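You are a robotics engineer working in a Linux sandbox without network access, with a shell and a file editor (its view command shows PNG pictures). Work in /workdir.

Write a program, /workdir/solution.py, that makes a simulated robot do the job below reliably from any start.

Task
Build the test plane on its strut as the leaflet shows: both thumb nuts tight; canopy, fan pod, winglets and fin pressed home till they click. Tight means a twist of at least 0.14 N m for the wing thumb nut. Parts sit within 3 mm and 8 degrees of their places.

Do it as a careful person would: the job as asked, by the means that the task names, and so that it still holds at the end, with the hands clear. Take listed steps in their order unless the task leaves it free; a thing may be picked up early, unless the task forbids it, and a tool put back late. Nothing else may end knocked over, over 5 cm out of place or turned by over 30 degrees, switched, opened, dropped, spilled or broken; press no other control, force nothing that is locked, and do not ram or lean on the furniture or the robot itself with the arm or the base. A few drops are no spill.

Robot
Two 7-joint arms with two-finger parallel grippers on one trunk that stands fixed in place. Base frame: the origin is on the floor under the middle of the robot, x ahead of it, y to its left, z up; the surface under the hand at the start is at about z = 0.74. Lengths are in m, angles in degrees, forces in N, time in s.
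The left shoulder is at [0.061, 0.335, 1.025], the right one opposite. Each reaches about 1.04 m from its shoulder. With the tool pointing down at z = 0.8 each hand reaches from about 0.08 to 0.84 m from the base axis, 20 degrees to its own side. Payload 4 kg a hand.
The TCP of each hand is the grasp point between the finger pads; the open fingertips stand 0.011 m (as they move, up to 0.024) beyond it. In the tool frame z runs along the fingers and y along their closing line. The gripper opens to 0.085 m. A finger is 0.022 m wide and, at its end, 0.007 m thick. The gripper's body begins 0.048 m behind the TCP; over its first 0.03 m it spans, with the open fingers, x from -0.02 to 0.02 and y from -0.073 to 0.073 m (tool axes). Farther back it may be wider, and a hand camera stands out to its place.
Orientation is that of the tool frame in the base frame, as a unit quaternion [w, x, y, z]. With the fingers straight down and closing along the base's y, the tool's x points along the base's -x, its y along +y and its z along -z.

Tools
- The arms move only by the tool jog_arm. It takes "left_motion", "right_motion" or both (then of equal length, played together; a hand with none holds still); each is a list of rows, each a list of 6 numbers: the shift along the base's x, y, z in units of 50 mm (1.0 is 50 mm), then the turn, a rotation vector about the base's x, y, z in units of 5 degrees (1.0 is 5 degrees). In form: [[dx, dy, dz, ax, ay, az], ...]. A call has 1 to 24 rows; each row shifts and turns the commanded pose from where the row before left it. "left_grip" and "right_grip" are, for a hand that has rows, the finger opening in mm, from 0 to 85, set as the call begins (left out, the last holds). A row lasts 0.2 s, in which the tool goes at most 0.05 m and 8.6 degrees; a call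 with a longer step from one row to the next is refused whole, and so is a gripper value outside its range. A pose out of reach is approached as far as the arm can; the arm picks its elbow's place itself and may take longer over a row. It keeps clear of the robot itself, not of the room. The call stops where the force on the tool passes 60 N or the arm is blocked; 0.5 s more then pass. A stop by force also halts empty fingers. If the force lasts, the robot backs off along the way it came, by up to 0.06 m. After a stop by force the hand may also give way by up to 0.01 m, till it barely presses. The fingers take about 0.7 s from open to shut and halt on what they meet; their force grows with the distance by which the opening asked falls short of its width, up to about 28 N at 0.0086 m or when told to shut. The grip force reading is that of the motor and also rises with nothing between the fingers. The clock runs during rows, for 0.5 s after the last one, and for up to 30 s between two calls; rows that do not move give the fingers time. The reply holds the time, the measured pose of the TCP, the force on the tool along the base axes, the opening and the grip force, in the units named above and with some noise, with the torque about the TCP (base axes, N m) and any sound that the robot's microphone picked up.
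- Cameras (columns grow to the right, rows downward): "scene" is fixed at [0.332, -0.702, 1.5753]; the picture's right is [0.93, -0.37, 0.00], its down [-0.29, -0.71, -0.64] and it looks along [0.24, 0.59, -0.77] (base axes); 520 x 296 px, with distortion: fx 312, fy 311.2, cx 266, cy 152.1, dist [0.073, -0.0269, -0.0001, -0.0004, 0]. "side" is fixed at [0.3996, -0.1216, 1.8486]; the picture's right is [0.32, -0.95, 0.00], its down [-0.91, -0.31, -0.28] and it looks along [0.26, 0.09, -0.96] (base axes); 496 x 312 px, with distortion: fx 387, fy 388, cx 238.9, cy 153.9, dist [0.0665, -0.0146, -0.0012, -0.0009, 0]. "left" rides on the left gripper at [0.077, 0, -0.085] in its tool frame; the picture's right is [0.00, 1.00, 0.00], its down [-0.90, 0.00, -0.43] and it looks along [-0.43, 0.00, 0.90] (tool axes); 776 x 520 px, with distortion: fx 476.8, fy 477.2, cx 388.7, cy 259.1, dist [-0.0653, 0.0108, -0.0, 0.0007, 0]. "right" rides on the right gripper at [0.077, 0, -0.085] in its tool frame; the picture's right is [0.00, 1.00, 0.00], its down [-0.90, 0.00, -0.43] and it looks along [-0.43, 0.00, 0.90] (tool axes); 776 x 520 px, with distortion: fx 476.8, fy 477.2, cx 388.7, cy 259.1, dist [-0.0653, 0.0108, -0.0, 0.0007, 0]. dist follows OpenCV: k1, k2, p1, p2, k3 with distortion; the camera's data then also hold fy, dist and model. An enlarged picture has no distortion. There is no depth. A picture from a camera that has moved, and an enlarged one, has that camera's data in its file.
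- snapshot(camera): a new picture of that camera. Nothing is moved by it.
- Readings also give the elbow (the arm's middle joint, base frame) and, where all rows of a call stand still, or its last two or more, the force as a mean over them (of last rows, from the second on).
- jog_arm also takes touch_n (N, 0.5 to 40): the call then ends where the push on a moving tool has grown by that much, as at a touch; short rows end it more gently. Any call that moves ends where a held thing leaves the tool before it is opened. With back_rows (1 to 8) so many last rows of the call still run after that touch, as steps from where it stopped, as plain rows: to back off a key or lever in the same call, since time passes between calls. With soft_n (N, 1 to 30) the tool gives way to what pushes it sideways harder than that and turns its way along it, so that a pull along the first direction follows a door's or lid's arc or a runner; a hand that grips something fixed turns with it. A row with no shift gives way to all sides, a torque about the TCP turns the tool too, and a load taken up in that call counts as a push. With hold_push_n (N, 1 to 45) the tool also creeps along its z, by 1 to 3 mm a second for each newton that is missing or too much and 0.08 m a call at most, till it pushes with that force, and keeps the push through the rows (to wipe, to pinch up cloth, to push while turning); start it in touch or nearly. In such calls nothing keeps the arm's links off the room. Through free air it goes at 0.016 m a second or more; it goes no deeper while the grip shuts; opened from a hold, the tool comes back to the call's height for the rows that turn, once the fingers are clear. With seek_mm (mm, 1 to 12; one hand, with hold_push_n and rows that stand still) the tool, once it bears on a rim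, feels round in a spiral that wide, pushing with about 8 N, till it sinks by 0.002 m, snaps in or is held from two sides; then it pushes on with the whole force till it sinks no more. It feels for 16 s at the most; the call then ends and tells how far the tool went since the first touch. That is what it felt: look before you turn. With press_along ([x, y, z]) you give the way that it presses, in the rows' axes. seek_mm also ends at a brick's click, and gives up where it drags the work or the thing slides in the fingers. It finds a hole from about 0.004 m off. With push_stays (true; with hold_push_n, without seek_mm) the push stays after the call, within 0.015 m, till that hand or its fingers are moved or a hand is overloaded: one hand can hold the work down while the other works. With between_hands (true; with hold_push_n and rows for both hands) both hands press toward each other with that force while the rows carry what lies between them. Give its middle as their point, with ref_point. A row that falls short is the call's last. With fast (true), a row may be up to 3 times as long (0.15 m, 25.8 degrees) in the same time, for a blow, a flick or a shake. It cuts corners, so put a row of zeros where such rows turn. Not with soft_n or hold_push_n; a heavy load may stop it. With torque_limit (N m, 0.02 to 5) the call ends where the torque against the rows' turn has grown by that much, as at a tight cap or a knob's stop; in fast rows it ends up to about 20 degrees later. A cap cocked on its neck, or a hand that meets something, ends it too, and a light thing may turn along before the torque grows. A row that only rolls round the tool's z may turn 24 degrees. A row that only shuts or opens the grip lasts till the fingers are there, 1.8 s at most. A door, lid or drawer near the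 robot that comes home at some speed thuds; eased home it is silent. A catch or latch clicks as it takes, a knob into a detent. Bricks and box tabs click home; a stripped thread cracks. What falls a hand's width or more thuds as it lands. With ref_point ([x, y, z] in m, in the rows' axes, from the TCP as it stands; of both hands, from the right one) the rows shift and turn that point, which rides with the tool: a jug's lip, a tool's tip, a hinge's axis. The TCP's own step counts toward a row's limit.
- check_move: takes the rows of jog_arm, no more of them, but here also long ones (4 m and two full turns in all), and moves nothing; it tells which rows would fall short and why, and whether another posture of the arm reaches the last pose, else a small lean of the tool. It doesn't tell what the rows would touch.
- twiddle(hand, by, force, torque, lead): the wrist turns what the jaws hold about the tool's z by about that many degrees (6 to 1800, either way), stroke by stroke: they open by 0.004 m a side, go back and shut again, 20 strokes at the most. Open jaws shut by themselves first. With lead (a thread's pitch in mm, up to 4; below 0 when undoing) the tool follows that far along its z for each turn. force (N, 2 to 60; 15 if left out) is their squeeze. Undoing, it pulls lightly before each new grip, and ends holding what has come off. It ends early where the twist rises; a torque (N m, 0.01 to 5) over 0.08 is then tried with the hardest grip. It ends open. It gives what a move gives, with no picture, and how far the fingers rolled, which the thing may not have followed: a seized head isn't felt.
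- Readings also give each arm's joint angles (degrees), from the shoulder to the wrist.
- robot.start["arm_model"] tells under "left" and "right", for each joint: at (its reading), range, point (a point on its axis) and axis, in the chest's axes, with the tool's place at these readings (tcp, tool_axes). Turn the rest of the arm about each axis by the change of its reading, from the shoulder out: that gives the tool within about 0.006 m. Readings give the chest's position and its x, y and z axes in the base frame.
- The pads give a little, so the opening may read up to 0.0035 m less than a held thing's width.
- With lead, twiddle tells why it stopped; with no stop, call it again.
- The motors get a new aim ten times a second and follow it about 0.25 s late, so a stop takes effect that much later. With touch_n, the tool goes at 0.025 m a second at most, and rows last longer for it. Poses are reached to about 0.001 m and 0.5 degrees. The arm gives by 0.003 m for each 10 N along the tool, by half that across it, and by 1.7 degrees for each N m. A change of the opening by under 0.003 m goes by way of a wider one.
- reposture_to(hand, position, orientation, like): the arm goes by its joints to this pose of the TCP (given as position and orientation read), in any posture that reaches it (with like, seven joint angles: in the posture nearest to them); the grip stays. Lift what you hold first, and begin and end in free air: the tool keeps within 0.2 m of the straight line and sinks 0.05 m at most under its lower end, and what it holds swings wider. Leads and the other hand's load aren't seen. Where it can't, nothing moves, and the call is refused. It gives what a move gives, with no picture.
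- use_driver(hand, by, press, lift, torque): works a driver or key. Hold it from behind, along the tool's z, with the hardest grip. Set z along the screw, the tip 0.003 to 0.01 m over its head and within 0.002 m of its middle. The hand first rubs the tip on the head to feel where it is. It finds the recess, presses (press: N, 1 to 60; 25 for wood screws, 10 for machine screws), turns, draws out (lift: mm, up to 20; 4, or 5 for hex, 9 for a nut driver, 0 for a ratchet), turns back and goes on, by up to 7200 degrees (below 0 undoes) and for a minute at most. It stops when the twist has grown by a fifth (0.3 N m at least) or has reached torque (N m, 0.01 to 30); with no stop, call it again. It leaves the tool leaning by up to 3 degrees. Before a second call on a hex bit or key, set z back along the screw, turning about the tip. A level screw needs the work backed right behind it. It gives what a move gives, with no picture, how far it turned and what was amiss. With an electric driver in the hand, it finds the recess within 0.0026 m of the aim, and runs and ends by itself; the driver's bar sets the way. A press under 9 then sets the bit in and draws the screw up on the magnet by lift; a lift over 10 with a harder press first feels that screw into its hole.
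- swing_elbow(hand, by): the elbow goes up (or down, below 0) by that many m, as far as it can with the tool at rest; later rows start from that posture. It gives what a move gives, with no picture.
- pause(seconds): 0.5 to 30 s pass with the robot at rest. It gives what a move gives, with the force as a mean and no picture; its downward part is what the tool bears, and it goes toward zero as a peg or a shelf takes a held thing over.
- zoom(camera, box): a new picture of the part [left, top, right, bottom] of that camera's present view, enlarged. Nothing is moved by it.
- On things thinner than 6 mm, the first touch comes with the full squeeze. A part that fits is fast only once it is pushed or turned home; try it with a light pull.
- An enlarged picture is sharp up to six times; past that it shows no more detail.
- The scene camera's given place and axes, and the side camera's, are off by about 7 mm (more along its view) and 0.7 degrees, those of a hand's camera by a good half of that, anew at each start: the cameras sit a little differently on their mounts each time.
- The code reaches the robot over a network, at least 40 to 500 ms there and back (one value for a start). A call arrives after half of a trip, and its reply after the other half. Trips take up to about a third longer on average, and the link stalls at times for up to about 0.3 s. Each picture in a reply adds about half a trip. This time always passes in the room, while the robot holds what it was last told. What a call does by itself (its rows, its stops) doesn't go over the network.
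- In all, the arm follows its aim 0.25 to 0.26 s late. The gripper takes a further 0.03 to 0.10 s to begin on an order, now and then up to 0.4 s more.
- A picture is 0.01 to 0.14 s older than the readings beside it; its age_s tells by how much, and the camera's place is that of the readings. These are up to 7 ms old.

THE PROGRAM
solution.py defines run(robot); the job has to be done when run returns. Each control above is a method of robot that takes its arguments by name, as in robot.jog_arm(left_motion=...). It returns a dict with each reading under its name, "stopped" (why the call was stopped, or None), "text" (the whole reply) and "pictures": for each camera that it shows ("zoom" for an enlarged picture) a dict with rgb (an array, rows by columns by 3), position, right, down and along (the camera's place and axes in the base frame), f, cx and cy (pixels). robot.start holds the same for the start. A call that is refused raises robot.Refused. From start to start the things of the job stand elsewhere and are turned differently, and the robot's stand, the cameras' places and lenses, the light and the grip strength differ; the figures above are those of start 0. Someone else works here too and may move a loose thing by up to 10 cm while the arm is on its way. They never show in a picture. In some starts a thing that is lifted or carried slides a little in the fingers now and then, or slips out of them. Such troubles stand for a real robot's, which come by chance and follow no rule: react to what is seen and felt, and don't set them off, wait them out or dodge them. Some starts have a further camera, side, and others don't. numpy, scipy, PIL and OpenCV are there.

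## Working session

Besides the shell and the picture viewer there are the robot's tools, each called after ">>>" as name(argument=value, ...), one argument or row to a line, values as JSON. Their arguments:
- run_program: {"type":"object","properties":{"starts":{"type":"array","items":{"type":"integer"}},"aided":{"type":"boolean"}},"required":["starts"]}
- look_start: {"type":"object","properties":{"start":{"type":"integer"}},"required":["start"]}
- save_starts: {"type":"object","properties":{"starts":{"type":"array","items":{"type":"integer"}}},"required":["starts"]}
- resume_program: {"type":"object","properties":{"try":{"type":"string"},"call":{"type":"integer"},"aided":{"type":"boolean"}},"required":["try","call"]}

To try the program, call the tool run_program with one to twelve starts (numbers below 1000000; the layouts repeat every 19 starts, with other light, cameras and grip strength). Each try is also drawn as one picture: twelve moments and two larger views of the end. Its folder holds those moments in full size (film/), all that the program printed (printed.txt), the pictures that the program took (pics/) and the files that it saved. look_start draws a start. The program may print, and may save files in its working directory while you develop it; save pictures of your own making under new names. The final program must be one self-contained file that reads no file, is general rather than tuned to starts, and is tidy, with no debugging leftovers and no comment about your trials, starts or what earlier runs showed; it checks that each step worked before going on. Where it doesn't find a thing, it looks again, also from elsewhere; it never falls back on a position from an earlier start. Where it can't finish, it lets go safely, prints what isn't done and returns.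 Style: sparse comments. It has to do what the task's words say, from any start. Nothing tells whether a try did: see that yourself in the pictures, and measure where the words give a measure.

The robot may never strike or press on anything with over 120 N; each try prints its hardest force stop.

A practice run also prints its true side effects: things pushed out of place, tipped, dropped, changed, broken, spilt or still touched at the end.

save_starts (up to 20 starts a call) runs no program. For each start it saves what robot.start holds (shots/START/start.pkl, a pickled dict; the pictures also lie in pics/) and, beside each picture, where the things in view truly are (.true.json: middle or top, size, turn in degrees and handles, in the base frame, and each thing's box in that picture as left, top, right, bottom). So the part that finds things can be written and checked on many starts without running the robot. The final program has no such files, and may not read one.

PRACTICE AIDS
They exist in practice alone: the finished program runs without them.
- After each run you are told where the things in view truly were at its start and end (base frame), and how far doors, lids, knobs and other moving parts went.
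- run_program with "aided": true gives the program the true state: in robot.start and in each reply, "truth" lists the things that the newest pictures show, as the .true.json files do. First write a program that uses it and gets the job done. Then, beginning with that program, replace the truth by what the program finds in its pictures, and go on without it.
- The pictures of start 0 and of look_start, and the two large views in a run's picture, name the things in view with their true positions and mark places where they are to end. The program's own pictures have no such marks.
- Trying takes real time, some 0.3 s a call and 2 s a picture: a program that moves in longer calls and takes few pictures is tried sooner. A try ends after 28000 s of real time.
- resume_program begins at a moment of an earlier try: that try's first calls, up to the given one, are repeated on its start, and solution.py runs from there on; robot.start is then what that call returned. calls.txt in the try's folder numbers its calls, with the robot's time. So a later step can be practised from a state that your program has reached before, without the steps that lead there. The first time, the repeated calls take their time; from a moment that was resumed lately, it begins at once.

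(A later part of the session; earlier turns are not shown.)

View /tmp/z160.png

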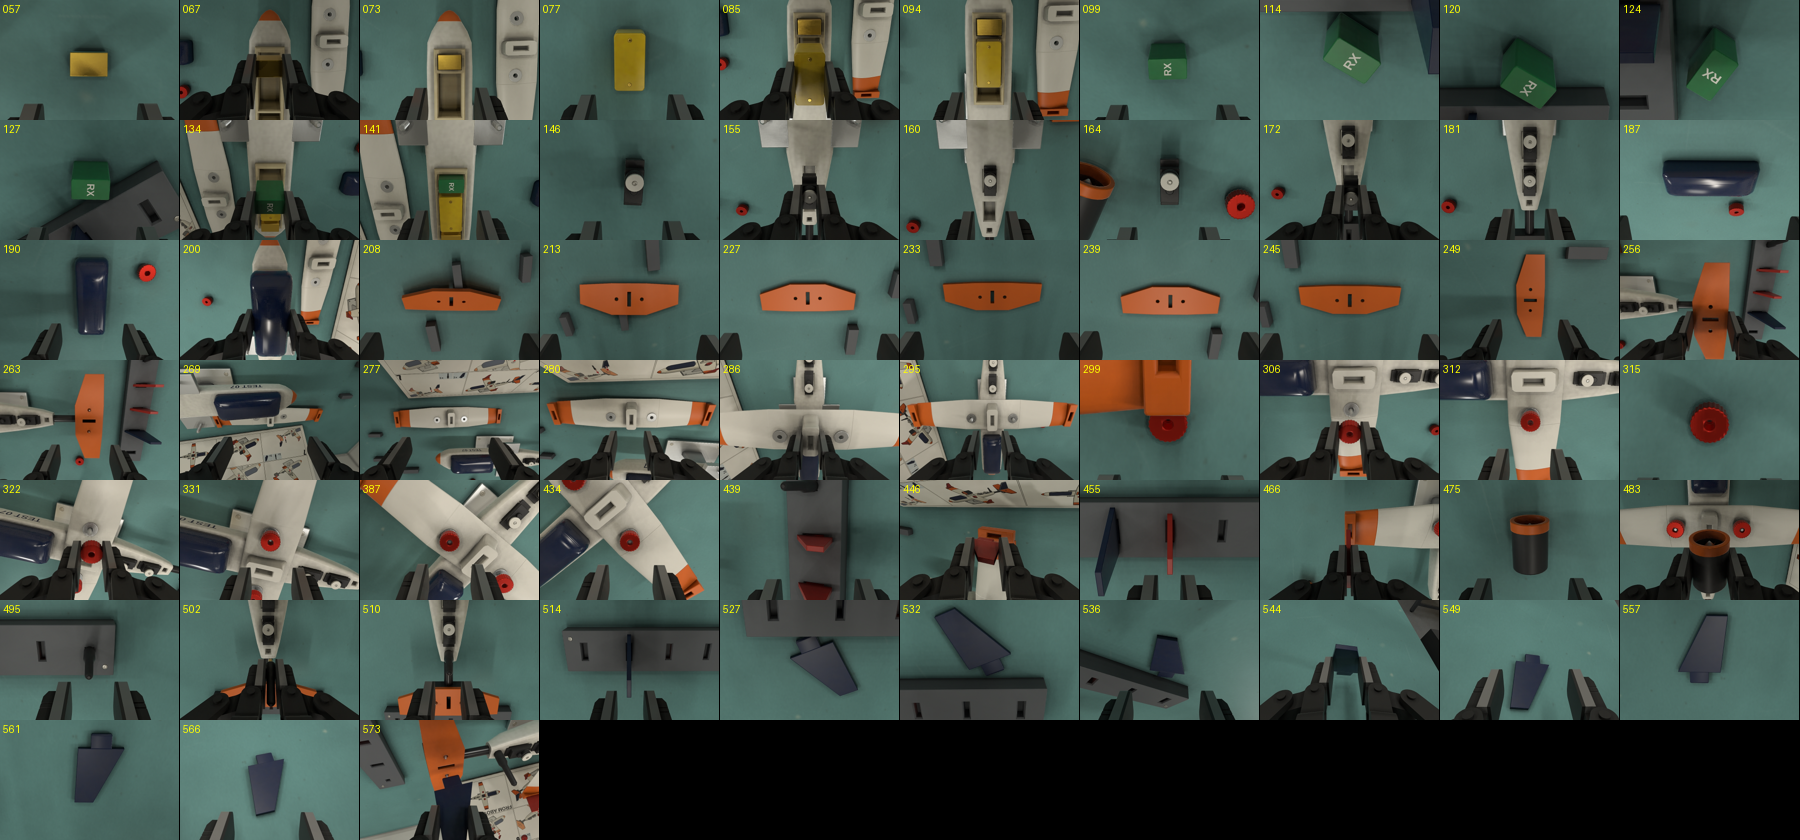

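View /tmp/z167.png

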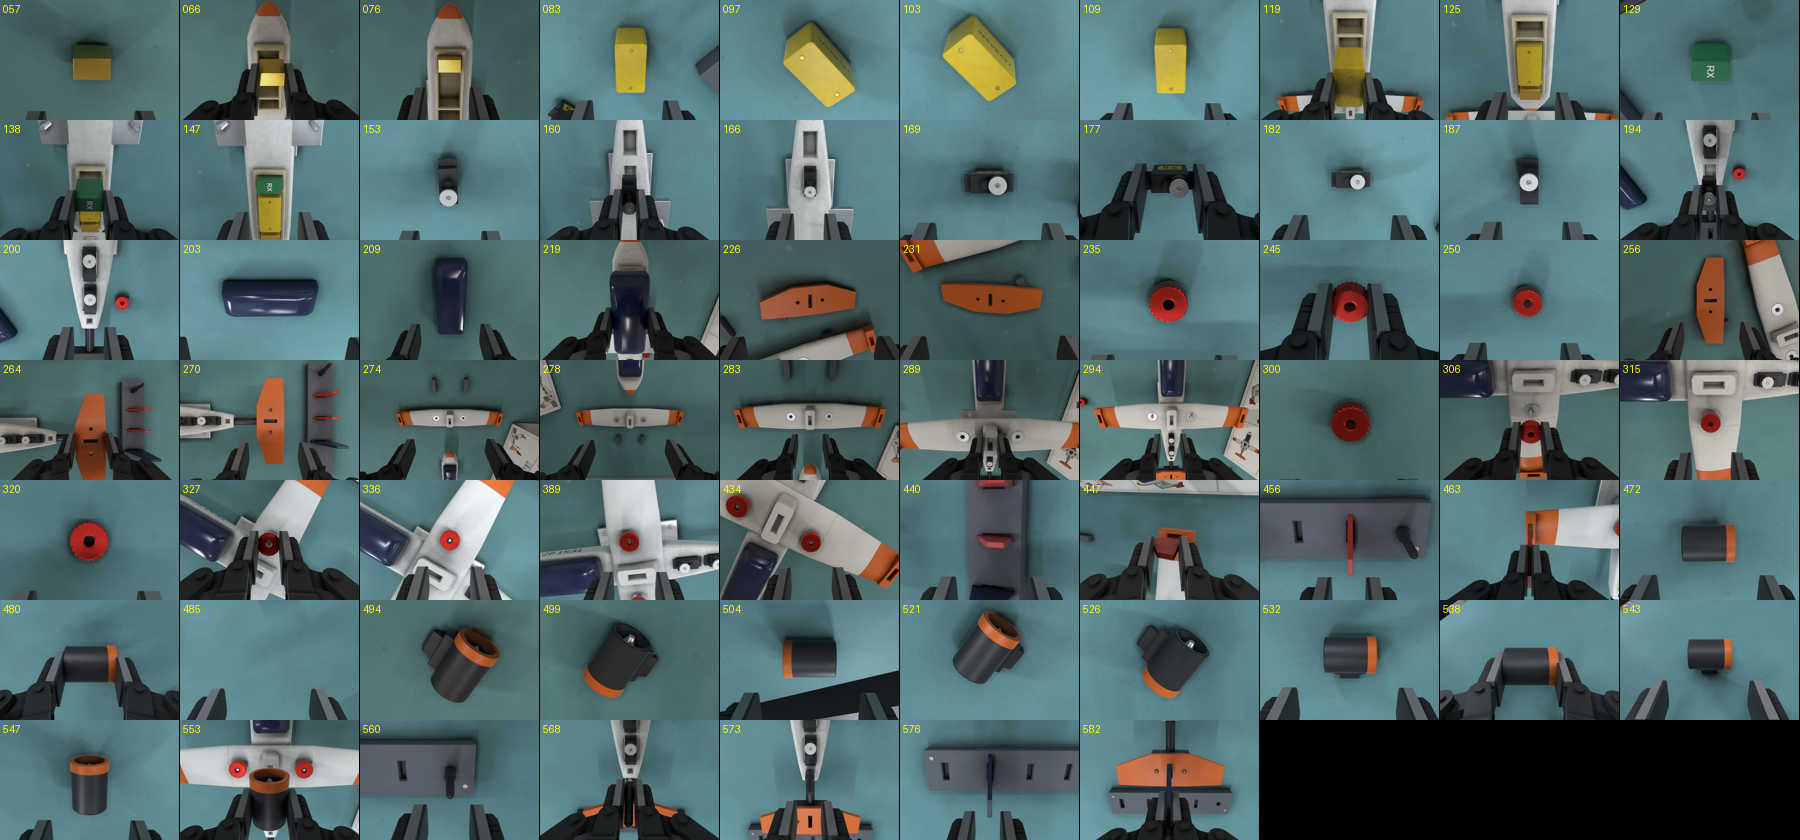

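View /tmp/z168.png

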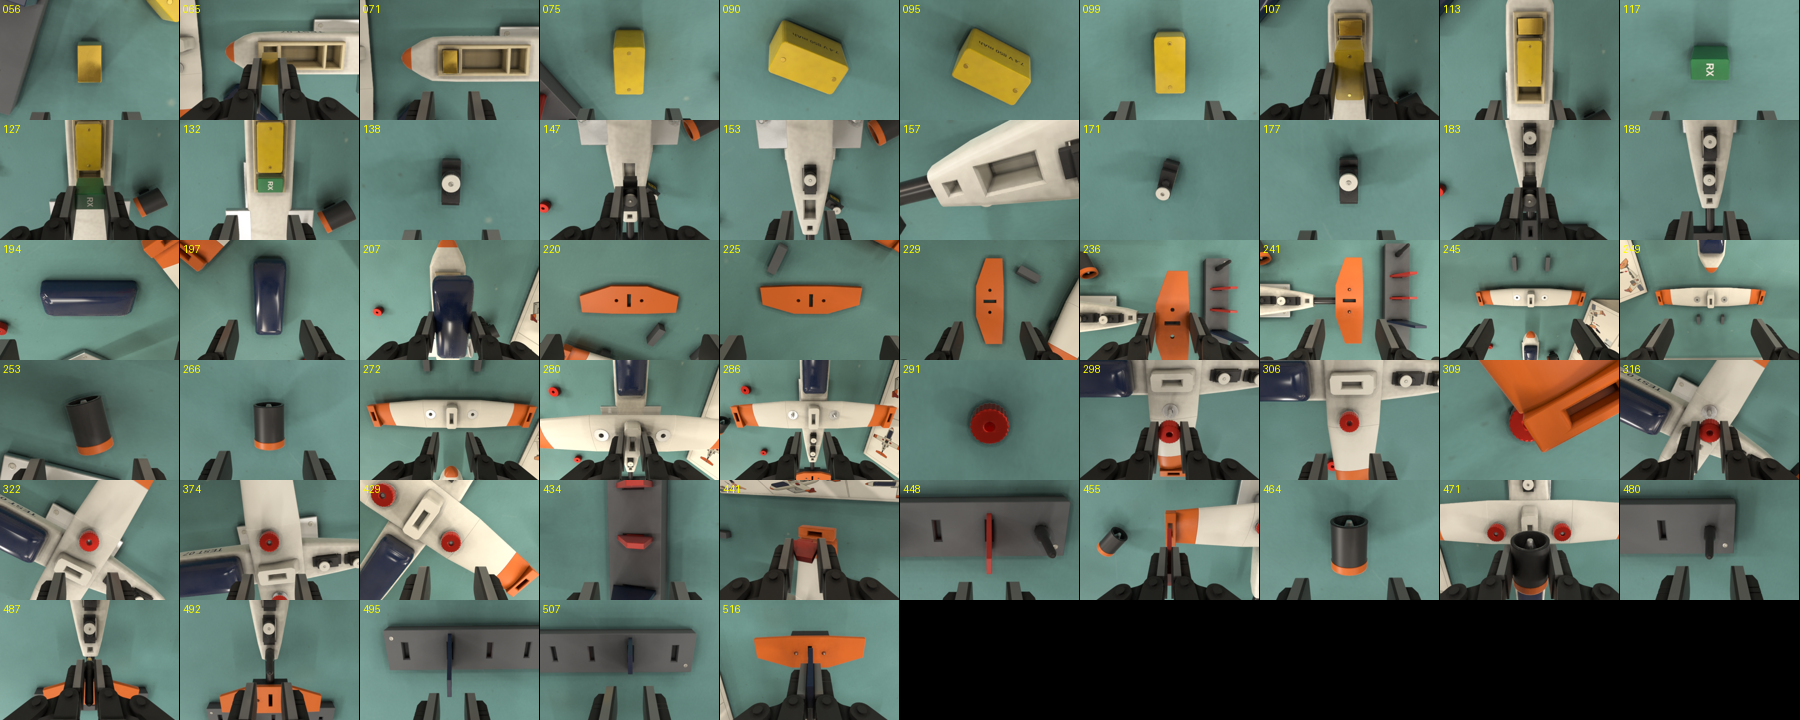

